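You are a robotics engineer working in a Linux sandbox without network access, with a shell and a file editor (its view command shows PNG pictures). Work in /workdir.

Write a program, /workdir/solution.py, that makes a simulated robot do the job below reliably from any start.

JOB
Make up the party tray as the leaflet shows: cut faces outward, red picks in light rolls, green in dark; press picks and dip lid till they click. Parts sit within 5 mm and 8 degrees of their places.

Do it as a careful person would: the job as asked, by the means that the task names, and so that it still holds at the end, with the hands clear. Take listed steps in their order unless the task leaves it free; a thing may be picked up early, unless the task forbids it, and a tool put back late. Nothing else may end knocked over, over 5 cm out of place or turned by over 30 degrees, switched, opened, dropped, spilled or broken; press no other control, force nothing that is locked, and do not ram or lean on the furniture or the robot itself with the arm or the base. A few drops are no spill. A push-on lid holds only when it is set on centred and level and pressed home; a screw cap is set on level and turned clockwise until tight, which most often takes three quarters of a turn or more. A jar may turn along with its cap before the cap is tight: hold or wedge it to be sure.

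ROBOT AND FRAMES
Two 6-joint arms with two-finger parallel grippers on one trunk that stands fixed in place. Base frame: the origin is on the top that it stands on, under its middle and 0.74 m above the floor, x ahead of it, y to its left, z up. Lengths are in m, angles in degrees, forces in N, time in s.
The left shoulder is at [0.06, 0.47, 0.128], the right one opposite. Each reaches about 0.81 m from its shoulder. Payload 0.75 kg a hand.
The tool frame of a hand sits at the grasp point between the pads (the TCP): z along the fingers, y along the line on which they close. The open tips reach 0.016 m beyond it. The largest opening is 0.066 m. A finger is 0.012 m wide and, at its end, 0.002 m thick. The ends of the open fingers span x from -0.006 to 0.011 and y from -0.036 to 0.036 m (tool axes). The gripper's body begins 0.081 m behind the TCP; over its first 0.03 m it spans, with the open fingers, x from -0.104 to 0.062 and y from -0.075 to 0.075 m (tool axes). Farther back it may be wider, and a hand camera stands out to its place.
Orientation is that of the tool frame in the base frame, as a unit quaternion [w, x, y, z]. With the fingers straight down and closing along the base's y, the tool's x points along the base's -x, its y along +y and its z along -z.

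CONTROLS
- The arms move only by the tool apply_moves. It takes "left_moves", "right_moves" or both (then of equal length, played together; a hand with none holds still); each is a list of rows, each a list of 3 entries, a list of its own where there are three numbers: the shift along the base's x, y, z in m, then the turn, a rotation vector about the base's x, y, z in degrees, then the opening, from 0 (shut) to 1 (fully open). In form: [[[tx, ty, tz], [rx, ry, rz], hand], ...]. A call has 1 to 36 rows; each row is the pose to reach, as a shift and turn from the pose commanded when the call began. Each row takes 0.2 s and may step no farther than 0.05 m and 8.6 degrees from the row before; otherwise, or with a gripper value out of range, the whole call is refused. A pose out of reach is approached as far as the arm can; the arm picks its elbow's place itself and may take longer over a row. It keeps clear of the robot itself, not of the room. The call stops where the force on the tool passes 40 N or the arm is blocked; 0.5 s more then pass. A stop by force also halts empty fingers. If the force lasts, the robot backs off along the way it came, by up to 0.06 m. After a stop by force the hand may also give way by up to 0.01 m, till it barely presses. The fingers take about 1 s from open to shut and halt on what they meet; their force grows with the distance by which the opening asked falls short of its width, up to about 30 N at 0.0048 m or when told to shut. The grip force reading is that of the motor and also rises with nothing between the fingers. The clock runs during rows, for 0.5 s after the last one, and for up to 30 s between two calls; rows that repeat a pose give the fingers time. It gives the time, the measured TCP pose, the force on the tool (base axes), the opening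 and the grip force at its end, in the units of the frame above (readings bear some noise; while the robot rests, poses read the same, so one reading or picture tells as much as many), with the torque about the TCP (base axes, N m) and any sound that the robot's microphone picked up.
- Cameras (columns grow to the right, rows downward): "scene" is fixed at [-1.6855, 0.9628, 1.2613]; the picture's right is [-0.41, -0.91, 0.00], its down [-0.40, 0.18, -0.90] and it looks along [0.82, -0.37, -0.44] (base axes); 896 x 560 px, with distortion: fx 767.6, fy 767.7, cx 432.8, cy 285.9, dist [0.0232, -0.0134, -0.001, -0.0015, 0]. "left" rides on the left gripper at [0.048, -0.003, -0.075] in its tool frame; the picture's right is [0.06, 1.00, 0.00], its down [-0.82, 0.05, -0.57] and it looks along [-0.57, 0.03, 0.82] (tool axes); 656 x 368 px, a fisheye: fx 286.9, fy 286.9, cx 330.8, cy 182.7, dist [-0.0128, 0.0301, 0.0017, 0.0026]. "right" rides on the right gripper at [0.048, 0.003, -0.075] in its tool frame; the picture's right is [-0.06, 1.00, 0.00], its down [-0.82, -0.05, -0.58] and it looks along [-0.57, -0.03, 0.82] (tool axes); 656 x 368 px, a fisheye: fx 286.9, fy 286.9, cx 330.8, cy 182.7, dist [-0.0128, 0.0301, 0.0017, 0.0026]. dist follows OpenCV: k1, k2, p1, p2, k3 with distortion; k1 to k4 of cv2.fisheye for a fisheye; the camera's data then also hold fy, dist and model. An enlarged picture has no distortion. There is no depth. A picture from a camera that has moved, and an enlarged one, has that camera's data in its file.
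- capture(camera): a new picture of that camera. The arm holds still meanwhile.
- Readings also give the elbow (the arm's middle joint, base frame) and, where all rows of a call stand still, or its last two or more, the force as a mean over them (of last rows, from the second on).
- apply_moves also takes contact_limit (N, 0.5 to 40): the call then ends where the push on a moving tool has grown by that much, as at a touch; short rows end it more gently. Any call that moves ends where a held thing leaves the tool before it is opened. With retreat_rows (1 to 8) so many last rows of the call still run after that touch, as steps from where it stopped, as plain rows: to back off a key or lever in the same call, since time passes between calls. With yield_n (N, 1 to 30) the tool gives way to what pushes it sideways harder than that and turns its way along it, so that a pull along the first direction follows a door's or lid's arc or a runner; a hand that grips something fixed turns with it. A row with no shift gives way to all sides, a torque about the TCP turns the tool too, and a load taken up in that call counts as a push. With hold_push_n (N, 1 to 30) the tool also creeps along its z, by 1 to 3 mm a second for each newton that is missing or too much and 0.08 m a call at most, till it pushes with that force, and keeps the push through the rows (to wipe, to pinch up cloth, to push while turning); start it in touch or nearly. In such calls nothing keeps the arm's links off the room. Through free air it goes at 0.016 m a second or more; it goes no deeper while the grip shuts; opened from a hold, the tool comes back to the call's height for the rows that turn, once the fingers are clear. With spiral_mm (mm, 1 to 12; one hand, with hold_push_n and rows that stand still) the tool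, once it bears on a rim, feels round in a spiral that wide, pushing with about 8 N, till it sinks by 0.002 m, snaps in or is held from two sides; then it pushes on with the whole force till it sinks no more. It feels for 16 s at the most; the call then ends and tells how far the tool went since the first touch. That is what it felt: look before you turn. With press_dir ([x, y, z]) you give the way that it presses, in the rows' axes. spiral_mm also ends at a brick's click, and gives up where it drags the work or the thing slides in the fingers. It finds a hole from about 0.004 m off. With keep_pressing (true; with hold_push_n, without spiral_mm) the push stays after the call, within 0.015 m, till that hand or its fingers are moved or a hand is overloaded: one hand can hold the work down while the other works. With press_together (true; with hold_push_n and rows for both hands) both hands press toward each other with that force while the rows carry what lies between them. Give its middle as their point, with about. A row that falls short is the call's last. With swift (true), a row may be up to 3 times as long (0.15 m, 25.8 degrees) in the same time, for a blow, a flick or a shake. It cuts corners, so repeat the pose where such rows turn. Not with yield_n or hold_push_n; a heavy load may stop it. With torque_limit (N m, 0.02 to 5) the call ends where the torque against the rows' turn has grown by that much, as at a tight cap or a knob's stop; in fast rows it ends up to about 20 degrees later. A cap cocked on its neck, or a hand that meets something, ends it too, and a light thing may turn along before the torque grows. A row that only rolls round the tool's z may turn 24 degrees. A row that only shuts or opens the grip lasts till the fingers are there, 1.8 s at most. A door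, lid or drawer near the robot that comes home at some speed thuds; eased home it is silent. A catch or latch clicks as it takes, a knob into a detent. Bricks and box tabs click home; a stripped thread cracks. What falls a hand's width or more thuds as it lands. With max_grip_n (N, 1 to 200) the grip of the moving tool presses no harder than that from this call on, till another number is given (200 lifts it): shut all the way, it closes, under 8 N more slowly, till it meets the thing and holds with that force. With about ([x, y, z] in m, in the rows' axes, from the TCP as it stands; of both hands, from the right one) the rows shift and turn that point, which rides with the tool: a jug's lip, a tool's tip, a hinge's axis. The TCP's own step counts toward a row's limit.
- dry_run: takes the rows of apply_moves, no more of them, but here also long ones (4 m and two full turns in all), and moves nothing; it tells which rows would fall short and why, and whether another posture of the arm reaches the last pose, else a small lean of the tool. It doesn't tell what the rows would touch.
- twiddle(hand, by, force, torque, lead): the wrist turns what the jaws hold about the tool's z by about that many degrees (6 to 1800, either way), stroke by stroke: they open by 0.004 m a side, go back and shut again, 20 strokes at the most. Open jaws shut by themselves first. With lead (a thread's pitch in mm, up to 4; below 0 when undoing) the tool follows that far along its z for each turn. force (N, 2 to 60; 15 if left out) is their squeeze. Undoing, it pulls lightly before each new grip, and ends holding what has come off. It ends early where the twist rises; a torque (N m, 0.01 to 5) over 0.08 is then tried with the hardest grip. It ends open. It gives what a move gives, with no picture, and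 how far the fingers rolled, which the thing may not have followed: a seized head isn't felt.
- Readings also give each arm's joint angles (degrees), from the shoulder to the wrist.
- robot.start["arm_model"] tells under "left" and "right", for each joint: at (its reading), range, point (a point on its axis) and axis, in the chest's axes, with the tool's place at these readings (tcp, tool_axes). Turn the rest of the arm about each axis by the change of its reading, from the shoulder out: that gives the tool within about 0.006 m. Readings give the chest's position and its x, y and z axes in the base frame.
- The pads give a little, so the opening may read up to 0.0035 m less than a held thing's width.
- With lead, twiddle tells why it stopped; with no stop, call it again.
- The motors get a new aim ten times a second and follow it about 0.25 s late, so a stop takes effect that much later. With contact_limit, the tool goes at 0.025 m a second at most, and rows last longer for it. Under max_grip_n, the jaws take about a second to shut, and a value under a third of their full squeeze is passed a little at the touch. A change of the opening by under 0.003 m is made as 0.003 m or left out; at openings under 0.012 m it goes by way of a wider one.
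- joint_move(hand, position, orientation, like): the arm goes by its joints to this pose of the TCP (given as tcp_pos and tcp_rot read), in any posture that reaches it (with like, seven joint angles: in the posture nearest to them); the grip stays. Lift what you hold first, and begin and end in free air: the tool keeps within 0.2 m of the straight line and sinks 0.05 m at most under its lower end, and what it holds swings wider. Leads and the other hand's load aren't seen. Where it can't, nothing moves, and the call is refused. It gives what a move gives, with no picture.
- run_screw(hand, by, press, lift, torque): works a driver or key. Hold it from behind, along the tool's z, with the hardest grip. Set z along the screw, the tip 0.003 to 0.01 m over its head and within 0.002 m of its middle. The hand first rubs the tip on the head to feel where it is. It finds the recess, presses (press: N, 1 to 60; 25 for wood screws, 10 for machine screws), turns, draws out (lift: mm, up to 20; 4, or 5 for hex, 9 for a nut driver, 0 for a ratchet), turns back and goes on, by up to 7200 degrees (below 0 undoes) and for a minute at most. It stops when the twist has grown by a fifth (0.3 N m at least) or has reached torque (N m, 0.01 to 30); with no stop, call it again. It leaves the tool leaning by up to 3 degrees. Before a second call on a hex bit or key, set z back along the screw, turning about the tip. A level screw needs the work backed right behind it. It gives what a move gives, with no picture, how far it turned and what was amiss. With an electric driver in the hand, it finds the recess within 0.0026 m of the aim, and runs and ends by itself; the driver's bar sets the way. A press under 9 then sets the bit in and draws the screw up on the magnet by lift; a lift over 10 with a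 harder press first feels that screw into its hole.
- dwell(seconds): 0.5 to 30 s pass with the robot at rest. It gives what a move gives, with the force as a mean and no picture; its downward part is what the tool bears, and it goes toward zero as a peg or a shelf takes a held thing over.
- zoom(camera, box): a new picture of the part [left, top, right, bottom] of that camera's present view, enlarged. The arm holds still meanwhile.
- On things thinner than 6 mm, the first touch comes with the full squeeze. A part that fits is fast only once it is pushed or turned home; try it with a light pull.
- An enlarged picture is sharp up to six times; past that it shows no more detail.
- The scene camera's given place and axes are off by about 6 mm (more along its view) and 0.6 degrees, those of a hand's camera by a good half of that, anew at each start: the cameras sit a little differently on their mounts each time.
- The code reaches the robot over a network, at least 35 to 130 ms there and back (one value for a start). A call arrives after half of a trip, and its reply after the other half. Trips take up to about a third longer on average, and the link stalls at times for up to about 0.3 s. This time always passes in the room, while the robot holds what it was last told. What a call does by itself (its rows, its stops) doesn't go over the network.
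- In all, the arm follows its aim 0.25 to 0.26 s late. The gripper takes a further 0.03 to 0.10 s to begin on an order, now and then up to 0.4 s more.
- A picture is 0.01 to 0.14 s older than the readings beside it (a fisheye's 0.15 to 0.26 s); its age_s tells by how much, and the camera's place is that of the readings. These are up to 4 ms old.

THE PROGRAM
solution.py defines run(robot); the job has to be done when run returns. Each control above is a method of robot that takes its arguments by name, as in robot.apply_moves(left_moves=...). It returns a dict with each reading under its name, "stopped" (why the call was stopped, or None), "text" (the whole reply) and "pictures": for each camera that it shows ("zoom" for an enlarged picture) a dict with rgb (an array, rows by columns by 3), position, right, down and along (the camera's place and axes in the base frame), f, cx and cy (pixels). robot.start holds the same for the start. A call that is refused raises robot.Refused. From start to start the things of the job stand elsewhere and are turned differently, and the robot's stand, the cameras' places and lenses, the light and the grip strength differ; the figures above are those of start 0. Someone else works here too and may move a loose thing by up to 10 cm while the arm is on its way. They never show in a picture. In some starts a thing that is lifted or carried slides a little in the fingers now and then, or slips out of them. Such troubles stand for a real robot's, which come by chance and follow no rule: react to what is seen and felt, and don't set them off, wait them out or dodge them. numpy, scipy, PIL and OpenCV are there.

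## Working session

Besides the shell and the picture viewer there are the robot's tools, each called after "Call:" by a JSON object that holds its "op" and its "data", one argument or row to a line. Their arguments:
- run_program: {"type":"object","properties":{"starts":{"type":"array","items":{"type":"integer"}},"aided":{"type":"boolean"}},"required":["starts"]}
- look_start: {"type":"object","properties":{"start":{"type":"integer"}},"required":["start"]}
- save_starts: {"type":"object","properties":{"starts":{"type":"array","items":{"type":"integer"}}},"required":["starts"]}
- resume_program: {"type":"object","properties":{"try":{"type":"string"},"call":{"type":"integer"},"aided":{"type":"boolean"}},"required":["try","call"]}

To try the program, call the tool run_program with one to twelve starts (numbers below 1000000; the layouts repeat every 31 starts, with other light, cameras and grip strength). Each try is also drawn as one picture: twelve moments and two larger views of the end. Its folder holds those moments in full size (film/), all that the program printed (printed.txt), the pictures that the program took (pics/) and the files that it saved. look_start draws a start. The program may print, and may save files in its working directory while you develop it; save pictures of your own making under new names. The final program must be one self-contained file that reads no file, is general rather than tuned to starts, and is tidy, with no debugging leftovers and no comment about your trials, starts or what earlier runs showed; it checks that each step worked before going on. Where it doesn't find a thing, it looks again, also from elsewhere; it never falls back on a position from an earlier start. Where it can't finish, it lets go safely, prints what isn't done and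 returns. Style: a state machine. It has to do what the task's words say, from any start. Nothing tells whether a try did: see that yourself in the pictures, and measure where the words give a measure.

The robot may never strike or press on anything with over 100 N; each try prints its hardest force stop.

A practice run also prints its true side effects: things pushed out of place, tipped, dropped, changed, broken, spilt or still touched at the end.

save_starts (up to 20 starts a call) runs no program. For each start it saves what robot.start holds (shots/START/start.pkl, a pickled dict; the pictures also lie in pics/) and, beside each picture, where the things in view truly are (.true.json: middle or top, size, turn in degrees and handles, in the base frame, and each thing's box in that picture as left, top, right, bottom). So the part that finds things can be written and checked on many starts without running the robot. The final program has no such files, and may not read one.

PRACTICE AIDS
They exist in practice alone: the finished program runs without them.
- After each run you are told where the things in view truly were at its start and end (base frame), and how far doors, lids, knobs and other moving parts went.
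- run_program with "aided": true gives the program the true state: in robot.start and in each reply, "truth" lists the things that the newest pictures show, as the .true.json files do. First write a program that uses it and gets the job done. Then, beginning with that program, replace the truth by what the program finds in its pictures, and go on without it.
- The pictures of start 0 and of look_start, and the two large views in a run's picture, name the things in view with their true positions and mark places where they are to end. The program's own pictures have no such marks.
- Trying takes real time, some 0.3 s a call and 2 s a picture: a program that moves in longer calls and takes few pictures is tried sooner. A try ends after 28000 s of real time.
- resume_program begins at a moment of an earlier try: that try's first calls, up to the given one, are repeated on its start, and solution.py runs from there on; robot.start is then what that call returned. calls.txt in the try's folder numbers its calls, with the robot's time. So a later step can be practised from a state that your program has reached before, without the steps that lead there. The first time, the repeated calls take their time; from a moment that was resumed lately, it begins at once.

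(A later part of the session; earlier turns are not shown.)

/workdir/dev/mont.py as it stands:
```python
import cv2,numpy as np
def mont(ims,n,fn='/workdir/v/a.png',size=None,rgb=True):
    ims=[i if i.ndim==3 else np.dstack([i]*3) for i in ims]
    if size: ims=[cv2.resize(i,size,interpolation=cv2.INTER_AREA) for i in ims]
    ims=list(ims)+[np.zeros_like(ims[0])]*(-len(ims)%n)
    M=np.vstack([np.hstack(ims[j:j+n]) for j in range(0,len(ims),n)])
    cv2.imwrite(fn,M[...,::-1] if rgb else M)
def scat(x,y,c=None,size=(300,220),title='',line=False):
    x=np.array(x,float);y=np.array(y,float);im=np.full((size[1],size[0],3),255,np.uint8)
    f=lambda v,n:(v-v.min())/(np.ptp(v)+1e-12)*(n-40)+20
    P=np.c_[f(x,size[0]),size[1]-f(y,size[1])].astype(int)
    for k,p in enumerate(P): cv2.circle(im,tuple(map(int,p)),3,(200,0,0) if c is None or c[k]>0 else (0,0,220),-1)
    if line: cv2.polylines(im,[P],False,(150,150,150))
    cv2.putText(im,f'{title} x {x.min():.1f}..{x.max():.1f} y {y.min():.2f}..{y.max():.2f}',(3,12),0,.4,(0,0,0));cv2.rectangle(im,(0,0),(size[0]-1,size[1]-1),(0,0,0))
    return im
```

```bash
cd /workdir && cat src/35_overhead.py src/40_things.py src/45_parts.py
```

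```text
# ---------------------------------------------------- the table from above

class Grid:
    """Square cells over the table top; a map's rows run along y and its columns along x."""

    CELL, CORNER, SIZE = 0.002, np.array([-0.06, -0.62]), (420, 620)
    GROUND = np.stack(np.meshgrid(*map(np.arange, SIZE)), -1) * CELL + CORNER

    def cells(self, points):
        """Row and column of the cell under each point."""
        index = np.clip(np.rint((points[..., :2] - self.CORNER) / self.CELL).astype(int), 0, np.array(self.SIZE) - 1)
        return index[..., 1], index[..., 0]

    def disc(self, radius):
        offsets = np.arange(-int(radius / self.CELL + 0.01), int(radius / self.CELL + 0.01) + 1) * self.CELL
        return (np.hypot(offsets, offsets[:, None]) <= radius + 1e-4).astype(np.float32)


class Overhead(Grid):
    """Maps of the table top, each merged from several pictures at one height."""

    def __init__(self, masks):
        self.masks = masks
        self.worths = {}
        for picture in masks:
            away = np.dstack([self.GROUND - picture.eye[:2], np.full(self.SIZE[::-1], 0.03 - picture.eye[2])])
            distance = norm(away)
            fair = np.clip((-away[..., 2] / distance - 0.55) / 0.25, 0, 1) * np.clip((0.7 - distance) / 0.2, 0, 1)
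            self.worths[picture] = np.float32(fair * (away @ picture.camera[:3, 2] > 0))

    def flat(self, picture, image, height):
        """The image as it falls on a level plane."""
        lens = np.array([[picture.f, 0, picture.centre[0]], [0, picture.f, picture.centre[1]], [0, 0, 1]])
        plane = np.c_[np.eye(3)[:, :2] * self.CELL, np.r_[self.CORNER, height] - picture.eye]
        return cv2.warpPerspective(image, lens @ picture.camera[:3, :3].T @ plane, self.SIZE,
                                   flags=cv2.INTER_LINEAR | cv2.WARP_INVERSE_MAP)

    def worth(self, picture, height):
        """How well the picture shows each cell: 0 where it is hidden, far off or seen at a slant."""
        return self.worths[picture] * self.flat(picture, self.masks[picture], height)

    def patches(self, marks, heights, radius):
        """For each height, how fully a level disc is marked in all the pictures that see it."""
        disc = self.disc(radius) / self.disc(radius).sum()
        marked = {picture: marks(picture) for picture in self.masks}
        scores = {}
        for height in heights:
            worths = {picture: self.worth(picture, height) for picture in marked}
            total = sum(worths[picture] * self.flat(picture, image, height) for picture, image in marked.items())
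            scores[height] = cv2.filter2D(total, -1, disc) / (cv2.filter2D(sum(worths.values()), -1, disc) + 0.1)
        return scores

    def rings(self, heights, inner, outer):
        """For each height, how nearly the edges round a cell run in a circle between those radii."""
        band = self.disc(outer)
        offsets = np.arange(len(band)) - len(band) // 2
        spoke = offsets + 1j * offsets[:, None]
        kernel = band * (np.abs(spoke) * self.CELL > inner) * np.exp(2j * np.angle(spoke))
        kernel /= np.abs(kernel).sum()
        scores = {}
        for height in heights:
            total = weight = 0
            for picture in self.masks:
                worth = cv2.erode(self.worth(picture, height), np.ones((7, 7)))
                flat = np.log(cv2.GaussianBlur(self.flat(picture, picture.grey, height), (0, 0), 0.7) + 8)
                slope = cv2.Sobel(flat, -1, 1, 0) + 1j * cv2.Sobel(flat, -1, 0, 1)
                total = total + worth * slope ** 2 / (np.abs(slope) ** 2 + 0.1 ** 2)
                weight = weight + worth
            score = sum(cv2.filter2D(np.float32(part(total)), -1, np.float32(part(kernel))) for part in (np.real, np.imag))
            scores[height] = score / (cv2.filter2D(weight, -1, np.float32(np.abs(kernel))) + 0.2)
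        return scores

    def peaks(self, scores, least, apart, count):
        """The best points of those maps that lie over the table, no two of them nearer than apart."""
        stack = np.array(list(scores.values()))
        score = stack.max(0) * (np.abs(self.GROUND - [0.39, 0]) < [0.36, 0.58]).all(2)
        for _ in range(count):
            cell = np.unravel_index(score.argmax(), score.shape)
            if score[cell] < least:
                return
            yield np.r_[self.GROUND[cell], list(scores)[stack[:, cell[0], cell[1]].argmax()]]
            score[norm(self.GROUND - self.GROUND[cell]) < apart] = 0


# ------------------------------------------------------------------ things

class Thing:
    """Something made of convex pieces; its pose follows the base that it is attached to."""

    PIECES = ()
    HUB = np.zeros(3)

    def __init__(self, name):
        self.name = name
        self.base = self.local = None

    @property
    def pose(self):
        return self.local if self.base is None else self.base.pose @ self.local

    @pose.setter
    def pose(self, pose):
        self.local = pose if self.base is None else inv(self.base.pose) @ pose

    def attach(self, base):
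        pose, self.base = self.pose, base
        self.pose = pose

    @property
    def centre(self):
        return apply(self.pose, self.HUB)

    def solids(self):
        return [apply(self.pose, piece) for piece in self.PIECES]

    def fit(self, guess, masks, reaches, spread, grain=0.6, **options):
        """Fit the shape to the pictures, given with a mask of where each may show it."""
        return Fit(lambda pose, picture, reach: self.match(pose, picture, reach, masks[picture], **options),
                   guess, list(masks), reaches, spread, grain, self.HUB)

    @staticmethod
    def line(pose, picture, points, outward, normal=UP):
        """Points, pixels and normals of an edge that lies in the plane with that normal."""
        points, along, outward = apply(pose, points), np.cross(normal, outward) @ pose[:3, :3].T, outward @ pose[:3, :3].T
        return points, *picture.normals(points, along, outward)


class Fixture(Thing):
    """A large, flat thing that is lighter (SHADE 1) or darker (-1) than what lies round its rim."""

    RIM, NORMAL, SHADE = None, UP, 1

    def sweep(self, masks, places):
        """Of the places (x, y, yaw), the pose whose rim shows the best step in brightness."""
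        poses = frame(rz(places[:, 2]), places * [1, 1, 0])
        inside, outside = (apply(poses, self.RIM[0] + self.RIM[1] * side * 0.009) for side in (-1, 1))
        score = 0
        for picture, mask in masks.items():
            image = np.dstack([np.log(picture.grey + 8), mask])
            within, without = picture.read(image, inside), picture.read(image, outside)
            step = np.clip(self.SHADE * (within - without)[..., 0], -0.15, 0.15)
            score = score + (step * (within[..., 1] * without[..., 1] > 0.99)).sum(1)
        return poses[np.argmax(score)]

    def match(self, pose, picture, reach, mask):
        return picture.edges(picture.grey, *self.line(pose, picture, *self.RIM, self.NORMAL), reach, 0, 0.02, mask)

    def locate(self, masks, places):
        """Find the thing at one of the places; gives the share of its rim that was seen."""
        fit = self.fit(self.sweep(masks, places), masks, (12, 8, 6, 4, 3), [0.02, 0.02, 1e-4, 1e-4, 1e-4, 0.1], 1.0)
        self.pose = fit.pose
        return fit.share


class Board(Fixture):
    RIM = rectangle(0.16, 0.14, [0, 0, 0.01])
    PIECES = (block((-160, 160), (-140, 140), (0, 10)),)


class RackBoard(Board):
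    """The cutting board that carries the rack for the picks."""

    RACK = rectangle(0.015, 0.125, [0.1155, 0, 0.032])
    RIM = np.vstack([Board.RIM[0], RACK[0]]), np.vstack([Board.RIM[1], -RACK[1]])
    PIECES = (*Board.PIECES, block((100.5, 130.5), (-125, 125), (10, 32)))


class Leaflet(Fixture):
    """The leaflet leans back from its lower edge, which is its y axis."""

    RIM = rectangle(0.15, 0.21, [0.075, 0, 0.135], ry(-60 * DEG))
    NORMAL = ry(-60 * DEG)[:, 2]
    PIECES = (np.vstack([block((-1, 195), (-210, 210), (0, 6)), block((149, 155), (-210, 210), (266,))]),)


def pocket_walls():
    """Points and outward directions along both shoulders of the platter's ring and pocket walls."""
    walls = [(points, outward * side) for side, (points, outward) in ((-1, circle(0.0215, 0.0095)), (1, circle(0.0258, 0.0103)))]
    along = np.linspace(-0.021, 0.021, 7)[:, None]
    for pocket, quarter in product(turns(6), range(4)):
        out, side = rz(pocket + quarter * np.pi / 2).T[:2]
        for facing, span in zip((-1, 1), (0.0283, 0.0318) if quarter % 2 else (0.027, 0.0306)):
            walls.append((rz(pocket) @ [0.088, 0, 0.0074] + span * out + along * side, np.tile(facing * out, (7, 1))))
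    return tuple(np.vstack(part) for part in zip(*walls))


class Platter(Fixture):
    """The platter; its x axis points to the far pocket, and pocket k lies at k * 60 degrees."""

    RADIUS, FLOOR, POCKET = 0.146, 0.0035, 0.088
    RIM, SHADE = circle(RADIUS, 0.0145, 96), -1
    CREST, EDGE, WALLS = circle(0.1408, 0.016, 96), circle(0.128, FLOOR, 96), pocket_walls()
    PIECES = (turned((146, 0), (146, 3.5)), turned((26, 0), (26, 10)),
              *(np.array([rz(turn + side * 7.5 * DEG) @ [r, 0, z] for side in (-1, 1) for r, z in
                          ((0.128, 0.003), (0.141, 0.016), (0.147, 0.016), (0.147, 0))]) for turn in turns(24)),
              *(apply(frame(rz(pocket)) @ frame(rz(quarter), [0.088, 0, 0]), block((27, 32), (-31, 31), (0, 9.5)))
                for pocket in turns(6) for quarter in turns(4)))

    def match(self, pose, picture, reach, mask, detail=4):
        """Edges found for the outer rim, its crest, the edge of the floor and the pocket walls."""
        edges = ((self.RIM, 1, 0.1, -9, 0.9), (self.CREST, 0, 0.04, -9, 9),
                 (self.EDGE, 0, 0.04, -9, 0.8), (self.WALLS, -1, 0.04, 0.2, 9))
        eye, rows = apply(inv(pose), picture.eye), []
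        for (points, outward), sign, faint, least, most in edges[:detail]:
            facing = ((eye - points) * outward).sum(1) / (eye - points)[:, 2]
            shown = (facing > least) & (facing < most)
            rows.append(picture.edges(picture.grey, *self.line(pose, picture, points[shown], outward[shown]), reach, sign, faint, mask))
        return np.vstack(rows)

    def find(self, masks, near, spread):
        """Fit the platter from a rough guess: first its rim, then its turn, then all its edges."""
        around = np.arange(-0.15, 0.15, 0.006)
        start = self.sweep(masks, lattice(near[0, 3] + around, near[1, 3] + around, [heading(near[:3, 0])]))
        start = self.fit(start, masks, (25, 15, 8, 4, 3), spread, detail=1).pose
        fits = [self.fit(start @ frame(rz(turn)), masks, (6, 4), spread) for turn in np.arange(-28, 30, 4) * DEG]
        fits = [self.fit(fit.pose, masks, (6, 5, 4, 3, 2, 1.5), spread, 0.4) for fit in sorted(fits, key=lambda fit: -fit.count)[:3]]
        return max(fits, key=lambda fit: fit.count)


# ------------------------------------------------------------------- parts

class Part(Thing):
    """A loose thing; its pose has the origin in the middle of its underside, with z up.

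    RESTS are the ways in which it can lie, upright first, each with the number of turns on the
    table that look different. SPINS are the turns about its own z that leave it the same.
    """

    RESTS = ((np.eye(3), 1),)
    SPINS = turns(24)
    SURE = 0.55

    def __init__(self, name):
        super().__init__(name)
        self.corners = np.vstack(self.PIECES)
        self.planes = ConvexHull(self.body).equations
        self.squash = np.eye(4)

    @property
    def body(self):
        """Corners of the part, without anything that sticks into other things."""
        return self.corners

    def contains(self, points):
        """Whether any of the points lies well inside the part."""
        return (apply(inv(self.pose), points) @ self.planes[:, :3].T + self.planes[:, 3]).max(1).min() < -4 * MM

    def resting(self, rotation, spot):
        """The pose in which the part, turned so, lies on a level floor with its hub over the spot."""
        return frame(rotation, spot - rotation @ self.HUB * [1, 1, 0] - UP * (self.corners @ rotation[2]).min())

    def guesses(self, spot):
        """Poses with the hub at the spot, for each way to lie and each turn."""
        for rest, count in self.RESTS:
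            for turn in turns(count) * (0.5 if len(self.SPINS) == 2 and tilt_of(rest) == 0 else 1):
                yield frame(rz(turn) @ rest, spot - rz(turn) @ rest @ self.HUB)

    def spread(self, shift, height, tilt, turn):
        """A spread for a fit; a round part is never turned about its own axis."""
        return [shift, shift, height, tilt, tilt, turn if len(self.SPINS) == 2 else 1e-4]

    def contour(self, pose, picture, count):
        return picture.contour([apply(pose, piece) for piece in self.PIECES], count)

    @staticmethod
    def faces(pose, picture, point, normal):
        """How squarely a face is turned to the camera: 1 head on, 0 edge on."""
        return unit(picture.eye - apply(pose, point)) @ pose[:3, :3] @ normal

    def coloured(self, pose, masks):
        """Whether what lies at that pose has this part's colour."""
        return True

    @staticmethod
    def mean_over(points, masks, image):
        """The mean of an image of each picture over the points that the masks show."""
        shown = [(picture.read(image(picture), points), picture.read(mask, points)) for picture, mask in masks.items()]
        return sum((values * seen).sum() for values, seen in shown) / max(sum(int(seen.sum()) for _, seen in shown), 1)


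class Roll(Part):
    """A sandwich portion: crust along x, cut faces along y, a hole in its top."""

    HEIGHT, HUB = 0.056, UP * 0.028
    SPINS = turns(2)
    RESTS = ((np.eye(3), 6), (ry(np.pi / 2), 12), (rx(np.pi / 2), 12), (rx(np.pi), 6))
    CRUMB = ((25.6, 36), (25, 39.3), (23.1, 43.8), (19.9, 47.5), (15, 50.4), (7.8, 52), (0, 52.4))
    PIECES = (extruded(((20, 0), (24, 2.2), (26.8, 8), (28.1, 17), (28.1, 33.5), (27.1, 40), (25, 45.3), (21.5, 49.9),
                        (16.2, 53.4), (8.5, 55.5), (0, 56)), 24.5),)

    def spots(self, overhead):
        maps = overhead.patches(lambda picture: ramp(picture.tint(0, 2), 0.22, 0.42), [0.04], 0.022)
        return [spot - UP * 0.006 for spot in overhead.peaks(maps, 0.5, 0.04, 14)]

    def coloured(self, pose, masks):
        crown = apply(pose, block((-13, -9, 9, 13), (-16, -8, 8, 16), (54.5,)))
        views = {picture: mask for picture, mask in masks.items() if self.faces(pose, picture, UP * self.HEIGHT, UP) > 0.15}
        if not views:
            crown, views = apply(pose, block((-13, -9, 9, 13), (-16, -8, 8, 16), (0,))), masks
        warm, yellow = (self.mean_over(crown, views, lambda picture: picture.tint(more, 2)) for more in (0, 1))
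        self.tone = warm, yellow
        return warm > 0.3 and (yellow > 0.57 * warm) == (self.name == "light roll")

    def match(self, pose, picture, reach, mask):
        pose = pose @ self.squash
        near = min(reach, 4 * MM * picture.scale(pose[:3, 3]))
        image, sign = (picture.warm, -1) if reach > near else (picture.colour, 0)
        rows = [picture.edges(image, *self.contour(pose, picture, 70), reach, sign, 0.05, mask)]
        if self.faces(pose, picture, UP * self.HEIGHT, UP) > 0.4:
            rows.append(picture.edges(picture.grey, *self.line(pose, picture, *circle(0.0046, 0.0559, 12)), near, 1, 0.015, mask))
        for side in (-1, 1):
            if self.faces(pose, picture, [0, side * 0.025, 0.045], [0, side, 0]) > 0.2:
                arc = extruded(self.CRUMB, 24.4)[1::2] * [1, side, 1]
                arc = np.vstack([arc[::2], arc[-3::-2]])
                outward = np.cross(unit(np.diff(arc, axis=0)), [0, 1, 0])
                seen = self.line(pose, picture, (arc[1:] + arc[:-1]) / 2, outward, np.array([0, 1, 0]))
                rows.append(picture.edges(picture.grey, *seen, near, -1, 0.02, mask))
            if self.faces(pose, picture, [side * 0.028, 0, 0.034], [side, 0, 0.1]) > 0.1:
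                lettuce = block([side * 28.2], np.linspace(-22, 22, 10), [33.8])
                seen = self.line(pose, picture, lettuce, UP, np.array([1, 0, 0]))
                rows.append(picture.edges(picture.green, *seen, reach, -1, 0.04, mask))
        return np.vstack(rows)


class Cup(Part):
    HEIGHT, HUB = 0.040, UP * 0.022
    RESTS = ((np.eye(3), 1), (ry(81 * DEG), 10))
    PIECES = (turned((20.1, 0), (25.1, 32)), turned((25.9, 32.3), (25.9, 39.5), (25.4, 40)))

    def spots(self, overhead):
        dip = overhead.patches(lambda picture: ramp(picture.tint(1, 2), 0.8, 1.1), [0.04], 0.016)
        return ([spot - UP * 0.012 for spot in overhead.peaks(dip, 0.2, 0.04, 3)]
                + list(overhead.peaks(overhead.rings([0.027], 0.018, 0.032), 0.08, 0.04, 4)))

    def match(self, pose, picture, reach, mask):
        rows = [picture.edges(picture.colour, *self.contour(pose, picture, 50), reach, 0, 0.03, mask)]
        if self.faces(pose, picture, UP * self.HEIGHT, UP) > 0.2:
            rows.append(picture.edges(picture.blue, *self.line(pose, picture, *circle(0.0235, self.HEIGHT, 50)), reach, 1, 0.05, mask))
        return np.vstack(rows)


class Lid(Part):
    HEIGHT, HUB = 0.010, UP * 0.005
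    PIECES = (turned((29, 0), (28.8, 9), (28, 10)),)

    def spots(self, overhead):
        return list(overhead.peaks(overhead.rings([0.006, 0.014, 0.024, 0.036, 0.048], 0.025, 0.032), 0.08, 0.04, 6))

    def match(self, pose, picture, reach, mask):
        return picture.edges(picture.colour, *self.contour(pose, picture, 80), reach, 0, 0.012, mask)


class Pick(Part):
    HEIGHT, HUB = 0.072, UP * 0.0628
    RESTS = ((np.eye(3), 1), (ry(85 * DEG), 20))
    PIECES = (turned((3.2, 53), (6.3, 56.7), (6.3, 69), (3.7, 72)), turned((0.5, 0), (1.4, 5), (1.4, 53)))

    @property
    def body(self):
        return self.PIECES[0]

    def marks(self, picture):
        return ramp(picture.tint(0, 1), 0.6, 0.9) if self.name == "red pick" else ramp(picture.tint(1, 0), 0.3, 0.55)

    def spots(self, overhead):
        return list(overhead.peaks(overhead.patches(self.marks, np.arange(0.007, 0.125, 0.011), 0.005), 0.3, 0.02, 8))

    def coloured(self, pose, masks):
        return self.mean_over(apply(pose, block((-2, 2), (-2, 2), (60, 66))), masks, self.marks) > 0.4

    def match(self, pose, picture, reach, mask):
        points, pixels, normals = self.contour(pose, picture, 50)
        stuck_in = tilt_of(pose) < 20 * DEG and not isinstance(self.base, Arm)
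        shown = apply(inv(pose), points)[:, 2] > (0.033 if stuck_in else -1)
        return picture.edges(picture.colour, points[shown], pixels[shown], normals[shown], reach, 0, 0.04, mask)
```

```bash
cd /workdir && cat src/50_arm.py src/55_calibration.py src/60_table.py
```

```text
# --------------------------------------------------------------------- arm

class Arm:
    """One arm: poses are true poses, corrected by what the calibration has found."""

    OPEN, TIP = 0.066, np.array([0.0038, 0.0, 0.0165])
    NEAR, WIDE = [150, 0, 510, 200], [110, 0, 550, 120]

    def __init__(self, robot, side):
        self.robot, self.side = robot, side
        self.sign = 1 if side == "left" else -1
        self.links = Linkage(robot.start, side)
        self.offset = np.zeros(6)
        self.slack = np.zeros(6)
        self.opening = 1.0
        self.balance = np.ones(3, np.float32)
        self.read(robot.start)
        self.mount = inv(self.pose) @ camera_pose(robot.start["pictures"][side])

    def read(self, reply):
        """Merge the joint and pose readings into fine joint angles."""
        q = self.links.angles(reply[self.side + "_joint angles"])
        w, x, y, z = reply[self.side + "_tcp_rot"]
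        pose = frame(Rotation.from_quat([x, y, z, w]).as_matrix(), reply[self.side + "_tcp_pos"])
        weight = np.repeat([1e4, 1400], 3)
        rows = np.vstack([self.links.jacobian(q) * weight[:, None], 1800 * np.eye(6)])
        error = np.r_[between(self.links.forward(q), pose) * weight, np.zeros(6)]
        self.q = q + np.linalg.lstsq(rows, error, rcond=None)[0]
        self.width = reply[self.side + "_gripper_width"]
        self.reply = reply

    def pose_at(self, q):
        return self.links.forward(q + self.offset)

    @property
    def pose(self):
        return self.pose_at(self.q)

    def solve(self, pose, spare=0.0):
        """Joint readings that put the tool at the pose, or None."""
        q = self.links.inverse(pose)
        if q is None:
            return None
        q = q - self.offset
        inside = np.all(q > Linkage.LOW + spare) and np.all(q < Linkage.HIGH - spare)
        return q if inside else None

    def send(self, aims, start, **options):
        """Play a list of motor aims, given the aim that holds now."""
        origin = self.links.forward(start)
        steps = [between(origin, self.links.forward(aim)) for aim in aims]
        rows = [[step[:3].tolist(), (step[3:] / DEG).tolist(), self.opening] for step in steps]
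        self.read(self.robot.apply_moves(**{self.side + "_moves": rows}, **options))
        return self.reply

    def follow(self, path, **options):
        """Run through joint positions, one a row, leading each motor by its sag and friction."""
        before, slack = self.q, self.slack
        start = before + self.links.sag_and_stick(before)[0] + slack
        aims, last = [], before
        for q in path:
            sag, stick = self.links.sag_and_stick(q)
            slack = np.clip(slack + 40 * (q - last), -stick, stick)
            aims.append(q + sag + slack)
            last = q
        self.send(aims + aims[-1:], start, **options)
        moved = self.q - before
        planned = np.abs(last - before) > 0.01 * DEG
        self.slack = np.where(~planned & (np.abs(moved) > 0.1 * DEG), np.sign(moved) * stick, slack)
        return self.reply

    def rows_between(self, a, b, speed):
        poses = [self.links.forward(a + (b - a) * t) for t in np.linspace(0, 1, 9)]
        steps = np.array([between(p, n) for p, n in zip(poses, poses[1:])])
        return 8 * max(norm(steps[:, :3], axis=1).max() / (0.2 * speed), norm(steps[:, 3:], axis=1).max() / (6 * DEG))

    def swing(self, goal, speed=0.16):
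        """Go to joint positions along a straight line in joint space, easing in and out."""
        legs = int(np.ceil(self.rows_between(self.q, goal, speed) / 24 + 1e-6))
        for left in range(legs, 0, -1):
            start, end = self.q, self.q + (goal - self.q) / left
            count = int(np.ceil(self.rows_between(start, end, speed))) + 4
            pace = np.minimum(1, np.minimum(np.arange(1, count + 1), np.arange(count, 0, -1)) / 3)
            if self.follow([start + (end - start) * t for t in np.cumsum(pace) / pace.sum()])["stopped"]:
                raise Trouble(f"{self.side} arm stopped on its way: {self.reply['stopped']}")

    def line(self, goal, speed=0.06, **options):
        """Move the tool in a straight line."""
        start = self.pose
        step = between(start, goal)
        count = int(np.ceil(max(norm(step[:3]) / (0.2 * speed), norm(step[3:]) / (4 * DEG), 2)))
        count = min(count, 33)
        path = []
        for t in np.r_[np.arange(1, count) / count, 1 - 0.3 / count, 1]:
            pose = nudged(start, step * t)
            q = self.links.inverse(pose)
            if q is None:
                raise Trouble(f"{self.side} arm cannot reach along its line")
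            path.append(q - self.offset)
        return self.follow(path, **options)

    def trim(self, goal, point=(0, 0, 0), within=0.6 * MM, height=1.2 * MM, tries=8):
        """Bring a point of the tool onto its goal, moving the sticky big joints only if need be."""
        for attempt in range(tries + 1):
            pose = self.pose
            error = np.r_[apply(goal, point) - apply(pose, point), between(pose, goal)[3:]]
            if attempt == tries or (norm(error[:2]) < within and abs(error[2]) < height and norm(error[3:]) < 1.2 * DEG):
                return error
            weight = 1 / np.array([within / 2, within / 2, height, 0.7 * DEG, 0.7 * DEG, 0.7 * DEG])
            jacobian = self.links.jacobian(self.q, point) * weight[:, None]
            free = np.ones(6, bool)
            for _ in range(2):
                step = np.zeros(6)
                rows = np.vstack([jacobian[:, free], np.diag(np.array([0.6, 1.0, 1.0, 0.3, 0.3, 0.3])[free]) / DEG])
                step[free] = np.linalg.lstsq(rows, np.r_[error * weight, np.zeros(free.sum())], rcond=None)[0]
                free = np.abs(step) > np.array([0.06, 0.08, 0.12, 0.04, 0.04, 0.2]) * DEG
            self.follow([self.q + step * t for t in (0.3, 0.6, 0.85, 1)])

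    def grip(self, width, force=200):
        """Set the opening; with a force, the jaws halt on what they meet and hold it so hard."""
        self.opening = float(np.clip(width / self.OPEN, 0, 1))
        return self.send([self.q] * 3, self.q, max_grip_n=force)

    def photograph(self, box=NEAR):
        """An enlarged picture of part of the hand camera's view, once the picture has caught up."""
        time.sleep(0.25)
        data = self.robot.zoom(camera=self.side, box=box)["pictures"]["zoom"]
        return Picture(self, data["rgb"], data["f"], (data["cx"], data["cy"]))

    def station(self, x, y, z, yaw, lean):
        """Joint readings for a pose that is given for the left arm and mirrored for the right."""
        return self.links.inverse(frame(downward(self.sign * yaw * DEG, lean * DEG), [x, self.sign * y, z]))


# ------------------------------------------------------------- calibration

def seat_camera(arm, pictures):
    """Find where the camera sits from the outline of the open fingers; True if they were seen."""
    picture = Picture(arm, np.max([picture.rgb for picture in pictures], 0), pictures[0].f, pictures[0].centre)
    everywhere = np.ones(picture.rgb.shape[:2], np.uint8)
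    outline = ((-15.4, 3.85, -25), (-1.5, 0, 16.5), (9.2, 0, 16.5), (9.2, -0.45, 16.5), (16.1, 12.25, -15))

    def match(pose, picture, reach):
        rows = []
        for side in (-1, 1):
            corners = apply(pose, finger_points(outline, picture.width, side))
            for k, outward in ((0, [-0.3, -side, 0]), (1, [0, -side, 0.5]), (3, [1, 0, 1])):
                along = corners[k + 1] - corners[k]
                points = corners[k] + along * np.linspace(0.12, 0.88, 12)[:, None]
                pixels, normals = picture.normals(points, unit(along), pose[:3, :3] @ outward)
                rows.append(picture.edges(picture.grey, points, pixels, normals, reach, 1, 0.1, everywhere))
        return np.vstack(rows)

    fit = Fit(match, picture.tool, [picture], (40, 25, 12, 6, 3, 2), [0.01] * 3 + [1e-5] * 3, 0.5)
    if fit.share > 0.55:
        arm.mount = inv(fit.pose) @ picture.camera
    return fit.share > 0.55


def colour_balance(pictures):
    """Gains that make the grey table top grey."""
    top = lattice(np.linspace(0.1, 0.5, 30), np.linspace(-0.55, 0.55, 60), [0])
    seen = np.vstack([picture.read(picture.rgb, top) * picture.read(picture.clear, top)[:, None] for picture in pictures])
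    seen = np.float32(seen[seen.min(1) > 50])
    return np.median(seen.mean(1, keepdims=True) / seen, 0)


def fit_joints(sightings, mounts):
    """Fit joint offsets and camera mounts so that all sightings show one platter, flat on the table.

    A sighting is a picture and the platter's pose in its camera's frame. Each arm's mount is given
    with how far it may be off. Gives the platter's pose and how far each sighting lies from it.
    """
    def unpack(x):
        for (arm, (mount, _)), part in zip(mounts.items(), x[3:].reshape(-1, 12)):
            arm.offset = part[:6].copy()
            arm.mount = frame(rot(part[9:]), Arm.TIP + part[6:9]) @ shifted(mount, -Arm.TIP)
        return frame(rz(x[2]), [x[0], x[1], 0])

    def misses(x):
        pose = unpack(x)
        return np.array([between(pose, picture.arm.pose_at(picture.q) @ picture.arm.mount @ seen) for picture, seen in sightings])

    noise = np.array([np.repeat([0.5 * MM, 0.15 * DEG], 3) * max(1, norm(seen[:3, 3]) / 0.3) ** 2 for _, seen in sightings])
    joints = np.array([1.5, 0.6, 0.8, 3, 3, 4]) * DEG
    spread = np.concatenate([[1, 1, 1]] + [np.r_[joints, np.repeat([doubt, 0.008], 3)] for _, doubt in mounts.values()])
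    x = np.r_[0.37, np.zeros(len(spread) - 1)]
    for loss in ("linear", "cauchy"):
        x = least_squares(lambda x: np.r_[(misses(x) / noise).ravel(), x / spread] / 2, x, loss=loss, x_scale=np.minimum(spread, 0.05)).x
    return unpack(x), norm(misses(x)[:, :3])


def calibrate(platter, pictures):
    """Calibrate both arms from their pictures of the platter, and place the platter and the pictures."""
    mounts = {}
    for arm in {picture.arm.side: picture.arm for picture in pictures}.values():
        own = [picture for picture in pictures if picture.arm is arm]
        doubt = 0.0004 if seat_camera(arm, own) else 0.004
        for picture in own:
            picture.register()
        mounts[arm], arm.balance = (arm.mount, doubt), colour_balance(own)
    ahead = frame(position=[0.37, 0, 0])
    views = [picture for picture in pictures if picture.read(picture.clear, apply(ahead, platter.CREST[0])).mean() > 0.5]
    fits = [platter.find({view: view.clear}, ahead, [0.05] * 3 + [0.1, 0.1, 0.2]) for view in views]
    for _ in range(2):
        sightings = [(view, inv(view.camera) @ fit.pose) for view, fit in zip(views, fits) if fit.share > 0.4]
        if any(sum(view.arm is arm for view, _ in sightings) < 3 for arm in mounts):
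            raise Trouble("the platter is not seen well enough to calibrate the arms")
        platter.pose, misses = fit_joints(sightings, mounts)
        for picture in pictures:
            picture.register()
        fits = [platter.fit(platter.pose, {view: view.clear}, (8, 6, 4, 3, 2, 1.5), [0.01] * 3 + [0.04] * 3, 0.4) for view in views]
    if np.median(misses) > 3 * MM:
        raise Trouble("the pictures of the platter do not agree")
    return misses


# --------------------------------------------------------------- the table

class Table:
    """What is known of the things on the table; a part that has not been found has no pose."""

    def __init__(self):
        self.platter = Platter("platter")
        self.rack, self.board, self.leaflet = RackBoard("board with the picks"), Board("board"), Leaflet("leaflet")
        self.parts = [Cup("dip cup"), Lid("dip lid")] + [kind(name) for kind, name in (
            (Roll, "light roll"), (Roll, "dark roll"), (Pick, "red pick"), (Pick, "green pick")) for _ in range(3)]

    @property
    def found(self):
        return [part for part in self.parts if part.local is not None]

    def mask(self, picture, thing=None):
        """What the picture may show of a thing: all but the fingers and the parts in front of it."""
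        hidden = np.zeros_like(picture.clear)
        for part in self.found:
            behind = isinstance(thing, Part) and part.base is not thing and (
                norm(part.centre - picture.eye) > norm(thing.centre - picture.eye))
            if part is not thing and not behind and picture.depth(part.centre) > 0.04:
                for solid in part.solids():
                    hidden |= picture.outline(solid)
        return picture.clear & (cv2.dilate(hidden, np.ones((7, 7))) == 0)

    def masks(self, pictures, thing=None):
        return {picture: self.mask(picture, thing) for picture in pictures}

    @staticmethod
    def best_views(pictures, spot, count=4):
        """The pictures that show most of what lies round a spot."""
        ring = spot + circle(0.025, 0, 8)[0]
        worth = {picture: picture.read(picture.clear, ring).mean() ** 2 / norm(spot - picture.eye) for picture in pictures}
        return [picture for picture in sorted(worth, key=worth.get)[::-1][:count] if worth[picture] > 0.8]

    def find_fixtures(self, pictures):
        masks, step = self.masks(pictures), 0.008
        places = lattice(np.arange(0.26, 0.45, step), np.arange(0.18, 0.46, step), np.arange(-15, 16, 3) * DEG)
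        shares = [self.rack.locate(masks, np.vstack([places, places * [1, -1, 1]]))]
        shares.append(self.board.locate(masks, places * [1, -np.sign(self.rack.centre[1]), 1]))
        shares.append(self.leaflet.locate(masks, lattice(np.arange(0.5, 0.64, step), np.arange(-0.16, 0.16, step), np.arange(-9, 10, 3) * DEG)))
        if min(shares) < 0.4:
            raise Trouble("the boards and the leaflet are not all seen")

    def polish(self, part, pictures):
        """Fit a part closely, near where it is thought to be."""
        masks = self.masks(self.best_views(pictures, part.centre), part)
        fit = part.fit(part.pose, masks, (6, 4, 3, 2.5, 2), part.spread(0.005, 0.004, 0.1, 0.15), 0.8)
        fit.right = fit.share > part.SURE and part.coloured(fit.pose, masks)
        return fit

    def explain(self, part, spot, pictures):
        """The pose in which the part best explains what is seen at a spot."""
        guesses = list(part.guesses(spot))
        part.pose = guesses[0]
        masks = self.masks(self.best_views(pictures, spot, 3), part)
        spread = part.spread(0.012, 0.007, 0.3, 0.4)
        fits = sorted((part.fit(guess, masks, (20, 14, 9, 6, 4), spread, 1.0) for guess in guesses), key=lambda fit: -fit.share)
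        polished = []
        for fit in fits[:4]:
            part.pose = fit.pose
            polished.append(self.polish(part, pictures))
        part.pose = None
        return max(polished, key=lambda fit: fit.share)

    def is_free(self, part, pose):
        """Whether a part could be at that pose without being inside another."""
        points = apply(pose, np.vstack([part.body, part.HUB]))
        return not any(other.contains(points) for other in self.found if other is not part)

    def search(self, name, pictures):
        """Look everywhere for the missing parts of that name."""
        missing = [part for part in self.parts if part.name == name and part.local is None]
        spots = missing[0].spots(Overhead(self.masks(pictures))) if missing else []
        spots = [spot for spot in spots if not any(other.contains([spot]) for other in self.found)]
        fits = sorted((self.explain(missing[0], spot, pictures) for spot in spots), key=lambda fit: -fit.share)
        self.log=[(name,spot,fit) for spot,fit in zip(spots,fits)]
        for fit in fits:
            if missing and fit.right and self.is_free(missing[0], fit.pose):
                missing.pop().pose = fit.pose
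```

```bash
cd /workdir && cat dev/lib.py dev/devhooks.py dev/t3.py dev/t4.py dev/show.py
```

```text
import glob,pickle,sys,os
for _f in sorted(glob.glob('/workdir/src/[0-9]*.py')): exec(compile(open(_f).read(),_f,'exec'))
sys.path.insert(0,'/workdir/dev');sys.path.insert(0,'/workdir')
from mont import mont,scat
np.set_printoptions(suppress=True,linewidth=190,precision=3)
def mmdeg(e): return np.r_[e[:3]/MM,e[3:]/DEG].round(1)
def load(run):
    g=sorted(glob.glob(f'/workdir/runs/{run}*'))[0]
    return pickle.load(open(g+'/log.pkl','rb'))
class Still:
    def __init__(s,l): s.q,s.width,s.mount,s.balance,s.side=l['q'],l['width'],l['mount'],l.get('balance',np.ones(3,np.float32)),l['side'];s.tool=l['camera']@inv(l['mount'])
    def pose_at(s,q): return s.tool
def pic(l,arm=None):
    d=l['pic'];rgb=cv2.imdecode(np.frombuffer(d['rgb'],np.uint8),1)
    if arm: arm.q,arm.width=l['q'],l['width']
    return Picture(arm or Still(l),rgb,d['f'],(d['cx'],d['cy']))
def gam(im,g=.7): return (255*(im/255.)**g).astype(np.uint8)
def dots(im,uv,col=(255,0,0),r=1):
    for u in uv: cv2.circle(im,(int(u[0]*8),int(u[1]*8)),int(r*8),col,-1,cv2.LINE_AA,3)
    return im
def contour(im,mask,col=(0,255,0)):
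    cv2.drawContours(im,cv2.findContours(mask.astype(np.uint8),cv2.RETR_LIST,cv2.CHAIN_APPROX_NONE)[0],-1,col,1);return im
show=lambda m:np.ascontiguousarray((np.clip(m,0,1)*255).astype(np.uint8).swapaxes(0,1)[::-1,::-1])
def mosaic(pics,h=.005):
    O=Overhead({p:p.clear for p in pics});W=[O.worth(p,h) for p in pics]
    return sum(O.flat(p,p.colour,h)*w[...,None] for p,w in zip(pics,W))/(sum(W)[...,None]+1e-3)
from lay import things as _things
def truth(i):
    cwd=os.getcwd();os.chdir('/workdir');t=_things(i%31);os.chdir(cwd);return t
class FakeRobot:
    def __init__(s,st): s.start=st
def survey(run):
    fn=f'/workdir/dev/cache/{run}.pkl';LOG,st=load(run)
    arms={s:Arm(FakeRobot(st),s) for s in('left','right')};pics=[pic(l,arms[l['side']]) for l in LOG if l['tag']=='survey'][:16]
    pl=Platter('platter')
    if not os.path.exists(fn):
        t0=time.time();miss=calibrate(pl,pics)
        t=[t for t in truth(int(run.split('start')[1])) if 'platter' in t['name']][0]
        print(run,(miss*1e3).round(1),mmdeg(between(frame(rz((t['yaw']+90)*DEG),np.array(t['centre'])*[1,1,0]),pl.pose))[[0,1,5]],round(time.time()-t0))
        for a in arms.values(): print('   ',(a.offset/DEG).round(1),(a.mount[:3,3]*1e3).round(1),a.balance)
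        pickle.dump((pl.pose,{s:(a.offset,a.mount,a.balance) for s,a in arms.items()}),open(fn,'wb'))
    pl.pose,c=pickle.load(open(fn,'rb'))
    for s,a in arms.items(): a.offset,a.mount,a.balance=c[s]
    for p in pics: p.register()
    return arms,pics,pl

import pickle,os
LOG=[]
_f=None
def P(*a):
    global _f
    _f=_f or open('out.txt','w')
    print(*[np.round(x,4).tolist() if isinstance(x,(np.ndarray,float)) else x for x in a],file=_f,flush=True)
def keep(tag,arm,pic,**kw):
    LOG.append(dict(tag=tag,side=arm.side,call=Spy.n,pic=dict(rgb=cv2.imencode('.png',pic.rgb)[1].tobytes(),f=pic.f,cx=pic.centre[0],cy=pic.centre[1]),camera=pic.camera,q=pic.q,width=pic.width,mount=pic.mount,balance=pic.balance,**kw))
    return pic
def save(robot=None):
    pickle.dump((LOG,{k:v for k,v in robot.start.items()} if robot else None),open('log.pkl','wb'))
def mmdeg(e): return np.r_[e[:3]/MM,e[3:]/DEG].round(1)
class Spy:
    n=0;texts=None
    def __init__(s,r): s.r=r;s.start=r.start;s.Refused=r.Refused;Spy.texts=open('texts.txt','w')
    def __getattr__(s,k):
        f=getattr(s.r,k)
        def g(**kw):
            Spy.n+=1
            r=f(**kw)
            print('##',Spy.n,k,{a:(b if 'moves' not in a else (len(b),np.round(b[-1][0],4).tolist(),round(b[-1][2],2))) for a,b in kw.items()},file=Spy.texts)
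            if k=='apply_moves':
                side='left' if 'left_moves' in kw else 'right'
                print('\n'.join(l for l in r['text'].split('\n') if not l.startswith(('chest','head','left' if side=='right' else 'right')) and 'elbow' not in l and 'angles' not in l and '_rot' not in l),file=Spy.texts,flush=True)
            return r
        return g
class _Pk(pickle.Pickler):
    def persistent_id(s,o):
        if isinstance(o,Spy): return 'robot'
        if isinstance(o,type) and globals().get(o.__name__) is o and o.__module__==Spy.__module__: return 'class:'+o.__name__
def ckpt(state,name=''):
    with open(f'ckpt_{Spy.n}.pkl','wb') as f: _Pk(f).dump((Spy.n,state))
    P('ckpt',Spy.n,name)
def restore(robot,path):
    class U(pickle.Unpickler):
        def persistent_load(s,p): return robot if p=='robot' else globals()[p[6:]]
    Spy.n,state=U(open(path,'rb')).load()
    return state
exec(open('/workdir/dev/lib.py').read())
ims=[]
NM={'ham':'light roll','tur':'dark roll','hon':'dip cup','dip':'dip lid','bea':'pick'}
for i in map(int,sys.argv[1:]):
    arms,pics,pl=survey(f'013_start{i}');T=Table();T.platter=pl;t=time.time();T.find_fixtures(pics);print('START',i,round(time.time()-t,1),mmdeg(between(np.eye(4),T.rack.pose))[[0,1,5]])
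    tr=truth(i);sh=(pl.centre-[x for x in tr if 'platter' in x['name']][0]['centre'])*[1,1,0]
    for name in('red pick','green pick','light roll','dark roll','dip cup','dip lid'):
        t=time.time();T.search(name,pics);print(name,round(time.time()-t,1),'s',[(round(f.share,2),f.count,int(f.right),round(tilt_of(f.pose)/DEG)) for _,_,f in T.log])
    for p in T.parts:
        if p.local is None: print('   MISSING',p.name);continue
        f=T.polish(p,pics);c=apply(f.pose,[0,0,p.HEIGHT/2])
        m=min((x for x in tr if NM.get(x['name'][:3],'-') in p.name),key=lambda x:norm(x['centre']+sh-c),default=None)
        if m and norm(m['centre']+sh-c)<.02: print('   ',p.name,round(f.share,2),((c-m['centre']-sh)*1e3).round(1),round(tilt_of(f.pose)/DEG),m['tilt'],round((heading(f.pose[:3,0])/DEG-m['yaw']+90)%180-90,1) if 'roll' in p.name else '',np.round(getattr(p,'tone',0),2))
        else: print('   ',p.name,round(f.share,2),'at',c,round(tilt_of(f.pose)/DEG))
exec(open('/workdir/dev/lib.py').read())
def crop(p,part,pose,mask=None,half=.06,size=260):
    im=gam(p.rgb).copy();c=p.project(apply(pose,part.HUB));r=half*p.scale(apply(pose,part.HUB));k=size/(2*r)
    im=cv2.warpAffine(im,np.array([[k,0,size/2-k*c[0]],[0,k,size/2-k*c[1]]]),(size,size),flags=cv2.INTER_CUBIC)
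    rows=part.match(pose,p,3*p.f/380,p.clear if mask is None else mask);px=p.project(rows[:,:3]);ok=(rows[:,7]>0)&(np.abs(((px-rows[:,3:5])*rows[:,5:7]).sum(1))<1.6)
    dots(im,(px[ok]-c)*k+size/2,(0,255,255),1.2);dots(im,(px[~ok]-c)*k+size/2,(255,0,255),1.2);return im
if __name__=='__main__':
  ims=[]
  for i,js in((0,(1,3,5)),(8,None)):
    arms,pics,pl=survey(f'013_start{i}');T=Table();T.platter=pl;r=T.parts[5];sp=r.spots(Overhead(T.masks(pics)))
    tr=truth(i);sh=(pl.centre-[x for x in tr if 'platter' in x['name']][0]['centre'])*[1,1,0]
    for t in [t for t in tr if 'turkey' in t['name']]:
        s=min(sp,key=lambda s:norm(s-t['centre']));print(((s-t['centre']-sh)*1e3).round(),t['tilt'])
        f=T.explain(r,s,pics);V=T.best_views(pics,s);print(f.share,tilt_of(f.pose)/DEG,len(V))
        ims+=[crop(p,r,f.pose) for p in V]+[np.zeros((260,260,3),np.uint8)]*(4-len(V))
  mont(ims,8)
import sys
exec(open('/workdir/dev/lib.py').read())
LOG,_=load(sys.argv[1]);pat=sys.argv[2] if len(sys.argv)>2 else ''
sel=[l for l in LOG if l['tag']!='survey' and pat in l['tag'] or pat=='survey'==l['tag']]
if len(sys.argv)>3: sel=eval('sel['+sys.argv[3]+']')
n=int(sys.argv[4]) if len(sys.argv)>4 else 4
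ims=[]
for l in sel:
    im=gam(pic(l).rgb).copy()
    for k,col in(('marks',(255,0,255)),('marks2',(0,255,255))):
        if k in l: dots(im,l[k],col,1.2)
    cv2.putText(im,f"{l.get('call','')} {l['tag']}",(5,30),0,1,(255,255,0),2);ims.append(im)
s=min(656,1600//n);mont(ims,n,size=(s,s))
```

```bash
cd /workdir && cat dev/mont.py lay.py | head -60; ls runs | head -60; cat dev/boot.py dev/mech.py dev/m4.py
```

```text
import cv2,numpy as np
def mont(ims,n,fn='/workdir/v/a.png',size=None,rgb=True):
    ims=[i if i.ndim==3 else np.dstack([i]*3) for i in ims]
    if size: ims=[cv2.resize(i,size,interpolation=cv2.INTER_AREA) for i in ims]
    ims=list(ims)+[np.zeros_like(ims[0])]*(-len(ims)%n)
    M=np.vstack([np.hstack(ims[j:j+n]) for j in range(0,len(ims),n)])
    cv2.imwrite(fn,M[...,::-1] if rgb else M)
def scat(x,y,c=None,size=(300,220),title='',line=False):
    x=np.array(x,float);y=np.array(y,float);im=np.full((size[1],size[0],3),255,np.uint8)
    f=lambda v,n:(v-v.min())/(np.ptp(v)+1e-12)*(n-40)+20
    P=np.c_[f(x,size[0]),size[1]-f(y,size[1])].astype(int)
    for k,p in enumerate(P): cv2.circle(im,tuple(map(int,p)),3,(200,0,0) if c is None or c[k]>0 else (0,0,220),-1)
    if line: cv2.polylines(im,[P],False,(150,150,150))
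    cv2.putText(im,f'{title} x {x.min():.1f}..{x.max():.1f} y {y.min():.2f}..{y.max():.2f}',(3,12),0,.4,(0,0,0));cv2.rectangle(im,(0,0),(size[0]-1,size[1]-1),(0,0,0))
    return im
import json,pickle,numpy as np,cv2
def things(i):
    th={}
    for c in ['scene','left','right']:
        for t in json.load(open(f'shots/{i}/pics/000_{c}.true.json'))['things']:
            th[(t['name'],tuple(t['centre']))]=t
    return list(th.values())
if __name__=='__main__':
  ims=[]
  S=290
  for i in range(32):
    im=np.full((240,400,3),200,np.uint8)
    P=lambda p:(int(200-p[1]*S),int(235-p[0]*S))
    if i<31:
      for t in sorted(things(i),key=lambda t:-t['size'][0]):
        c=np.array(t['centre'][:2]);a=np.radians(t['yaw']);R=np.array([[np.cos(a),-np.sin(a)],[np.sin(a),np.cos(a)]])
        col={'party':(30,30,30),'ham h':(60,170,240),'turke':(30,60,120),'honey':(0,255,255),'bead ':(0,0,255),'dip l':(255,100,0),'cutti':(255,255,255),'leafl':(150,200,150)}[t['name'][:5]]
        if t['name'][:5] in('party','honey','dip l','bead '): cv2.circle(im,P(c),int(t['size'][0]/2*S+.5),col,-1)
        else: cv2.fillPoly(im,[np.array([P(c+R@(np.array(t['size'][:2])/2*s)) for s in([1,1],[1,-1],[-1,-1],[-1,1])])],col)
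        if t['tilt']>3: cv2.putText(im,str(t['tilt']),P(c),0,.35,(255,0,255),1)
      for y in(.47,-.47): cv2.circle(im,P((.06,y)),5,(0,0,0),-1); cv2.circle(im,P((.06,y)),int(.59*S),(120,120,120),1)
      cv2.putText(im,str(i),(5,20),0,.7,(0,0,0),2)
    cv2.rectangle(im,(0,0),(399,239),(0,0,0),1)
    ims.append(im)
  cv2.imwrite('v/a.png',np.vstack([np.hstack(ims[j:j+4]) for j in range(0,32,4)]))
003_start2
004_start2
005_start3
006_start3
007_start1
007_start3
008_start5
009_start36
009_start5
010_start3
011_start3
012_start3
013_start0
013_start1
013_start12
013_start16
013_start23
013_start26
013_start6
013_start8
014_start3
015_start3
016_start3
017_start3
018_start3
VIEWS=((0.41,0.49,0.33,40,5),(0.41,0.48,0.33,0,20),(0.26,0.50,0.33,-100,0),(0.38,0.05,0.18,-100,20),(0.40,0.17,0.29,-60,0),(0.30,0.20,0.31,-20,0),(0.24,0.08,0.30,40,0),(0.26,0.06,0.18,-30,40))
park=lambda A:A.swing(A.station(.26,.52,.26,0,0))
def boot(robot):
    arms=Arm(robot,'left'),Arm(robot,'right');pl=Platter();S=[];seated={}
    for A in arms: park(A)
    for A in arms:
        pics=[]
        for v in VIEWS:
            A.swing(A.station(*v));pics.append(keep('survey',A,A.photograph(Arm.WIDE)))
        park(A);seated[A]=seat_camera(A,pics)
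        for p in pics[3:]:
            p.mount=A.mount;f=pl.find(p,frame(None,[.37,0,0]),[.05]*3+[.1,.1,.2])
            if f.share>.55: S.append((A,p.q,inv(p.camera)@f.pose))
    pl.pose,miss=calibrate(arms,S,seated);P(miss)
    tr=[t for t in robot.start['truth'] if 'platter' in t['name']][0]
    shift=(pl.pose[:3,3]-tr['centre'])*[1,1,0]
    T={}
    for t in robot.start['truth']: T.setdefault(t['name'].split()[0],[]).append(dict(t,c=np.array(t['centre'])+shift))
    return arms[0],arms[1],pl,T
def viewpose(A,c,yaw,lean,d,ahead=15):
    R=downward(yaw*DEG,lean*DEG)
    return frame(R,c-d*R@[-np.sin(ahead*DEG),0,np.cos(ahead*DEG)]-R@A.mount[:3,3])
def hop(A,T):
    q=A.solve(T)
    if q is None: return False
    up=lambda T:A.solve(frame(T[:3,:3],[T[0,3],T[1,3],max(T[2,3],.17)]))
    for g in(up(A.pose),up(T),q):
        if g is not None: A.swing(g)
    return True
def look(A,tag,box=None):
    return keep(tag,A,A.photograph(box or Arm.NEAR))
def refine(part,p,spread=(.01,.01,.003,.05,.05,.2),reaches=(16,10,6,4,2.5,2),mask=None):
    f=Fit(partial(part.match,mask=mask),part.pose,[p],reaches,spread,.6)
    P('  fit',part.name,round(f.share,2),f.count,mmdeg(between(part.pose,f.pose)))
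    part.pose=f.pose;return f
def refit(pl,p,mask=None):
    f=Fit(partial(pl.match,mask=mask),pl.pose,[p],(8,5,3,2),[.003]*3+[.004,.004,.02],.5)
    P('  fit platter',round(f.share,2),f.count,mmdeg(between(pl.pose,f.pose)));pl.pose=f.pose
def hold(A,c,lean,pad,yaw=None):
    R=downward(heading(c-A.links.shoulder) if yaw is None else yaw,lean*DEG)
    return frame(R,c-R@(np.array(pad)*MM))
back=lambda T,d:shifted(T,-d*T[:3,2])
def force(A): return np.array(A.reply[A.side+'_force'])
def sound(A): return [l for l in A.reply['text'].split('\n') if not l.startswith(('left','right','chest','head','clock'))]
def fetch(A,part,height,lean,pad,grip,opening=.066,yaw=None):
    G=lambda:hold(A,apply(part.pose,[0,0,height]),lean,pad,yaw)
    A.grip(opening);hop(A,back(G(),.06));refine(part,look(A,'pre '+part.name))
    A.line(back(G(),.03));P(' trim',mmdeg(A.trim(back(G(),.03),height=2.5*MM,tries=3)));refine(part,look(A,'pre '+part.name),reaches=(6,4,2.5,2))
    A.line(G(),.03);P(' trim',mmdeg(A.trim(G(),height=2*MM,tries=3)));look(A,'at '+part.name)
    A.grip(0,grip);P(' grip',A.width,A.reply[A.side+'_finger_force'],sound(A),force(A))
    A.send([A.q]*4,A.q);P(' grip',A.width,A.reply[A.side+'_finger_force'],sound(A),force(A))
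    inhand=inv(A.pose)@part.pose;look(A,'gripped '+part.name)
    A.line(shifted(A.pose,[0,0,.05]),.04);P(' lifted',A.width,sound(A),force(A))
    part.pose=A.pose@inhand;refine(part,look(A,'held '+part.name),(.003,.003,.003,.05,.05,.05),(10,6,4,2.5,2))
    return inv(A.pose)@part.pose
def carry(A,part,inhand,pl,goal,up=.02):
    def T():
        g=goal()
        if not isinstance(part,Roll):
            c=min((g@frame(rz(a)) for a in np.arange(0,360,2)*DEG),key=lambda g:abs(wrap(heading(-(g@inv(inhand))[:3,0])-heading(g[:3,3]-A.links.shoulder))));g=c
        return g@inv(inhand)
    H=shifted(T(),[0,0,up]);top=max(.14,H[2,3]+.03)
    for g in(A.pose,H): A.swing(A.solve(frame(g[:3,:3],[g[0,3],g[1,3],top])))
    A.line(H);p=look(A,'hover '+part.name);part.pose=A.pose@inhand
    refine(part,p,(.002,.002,.002,.04,.04,.04),(6,4,2.5,2));inhand=inv(A.pose)@part.pose
    refit(pl,p,p.clear*(1-cv2.dilate(p.outline(apply(part.pose,part.corners)),np.ones((9,9)))))
    P(' trim',mmdeg(A.trim(shifted(T(),[0,0,up]),inhand[:3,3],height=3*MM,tries=4)))
    return inhand,T()
def press(A,c,lean,depths,tag,width=0):
    G=hold(A,c,lean,(3.8,0,16.5));A.grip(width);A.line(shifted(G,[0,0,.012]));P(' trim',mmdeg(A.trim(shifted(G,[0,0,.012]),TIP,height=3*MM,tries=3)));look(A,tag)
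    for dz in depths:
        A.line(shifted(G,[0,0,dz]),.02);P(' press',dz,mmdeg(between(G,A.pose)),force(A),sound(A));look(A,tag)
        if sound(A): break
    A.line(shifted(G,[0,0,.03]));P(sound(A))
def run(robot):
    robot=Spy(robot)
    try:
        L,R,pl,T,cup,lid=restore(robot,'/workdir/runs/016_start3/ckpt_200.pkl')
        rng=np.random.default_rng(0)
        for A,c,lean in((R,[.25,-.25,.01],0),(R,[.16,.05,0],15),(L,[.16,-.05,0],15)):
            G=hold(A,np.array(c),lean,(3.8,0,16.5));A.grip(0);hop(A,shifted(G,[0,0,.02]));A.line(shifted(G,[0,0,-.002]),.02)
            base=A.q+A.links.sag_and_stick(A.q)[0]+A.slack;aim=base.copy();J=A.links.jacobian(A.q,TIP)
            for k in range(14):
                F=np.r_[rng.uniform(-3,3,2),-rng.uniform(5,22),0,0,0]
                new=base+(J.T@F)/np.array([300,250,200,60,60,60])
                A.send([aim+(new-aim)*t for t in(.25,.5,.75,1,1,1,1)],aim);aim=new
                w=np.r_[force(A),A.reply[A.side+'_wrist_torque']]
                LOG.append(dict(c=str(c),lead=aim-A.q,tau=-A.links.jacobian(A.q).T@w,F=F,w=w,pos=A.pose[:3,3],stop=A.reply['stopped']))
                if A.reply['stopped']: break
            A.send([base]*3,aim);A.line(shifted(A.pose,[0,0,.1]));park(A)
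    finally: save(robot)
```

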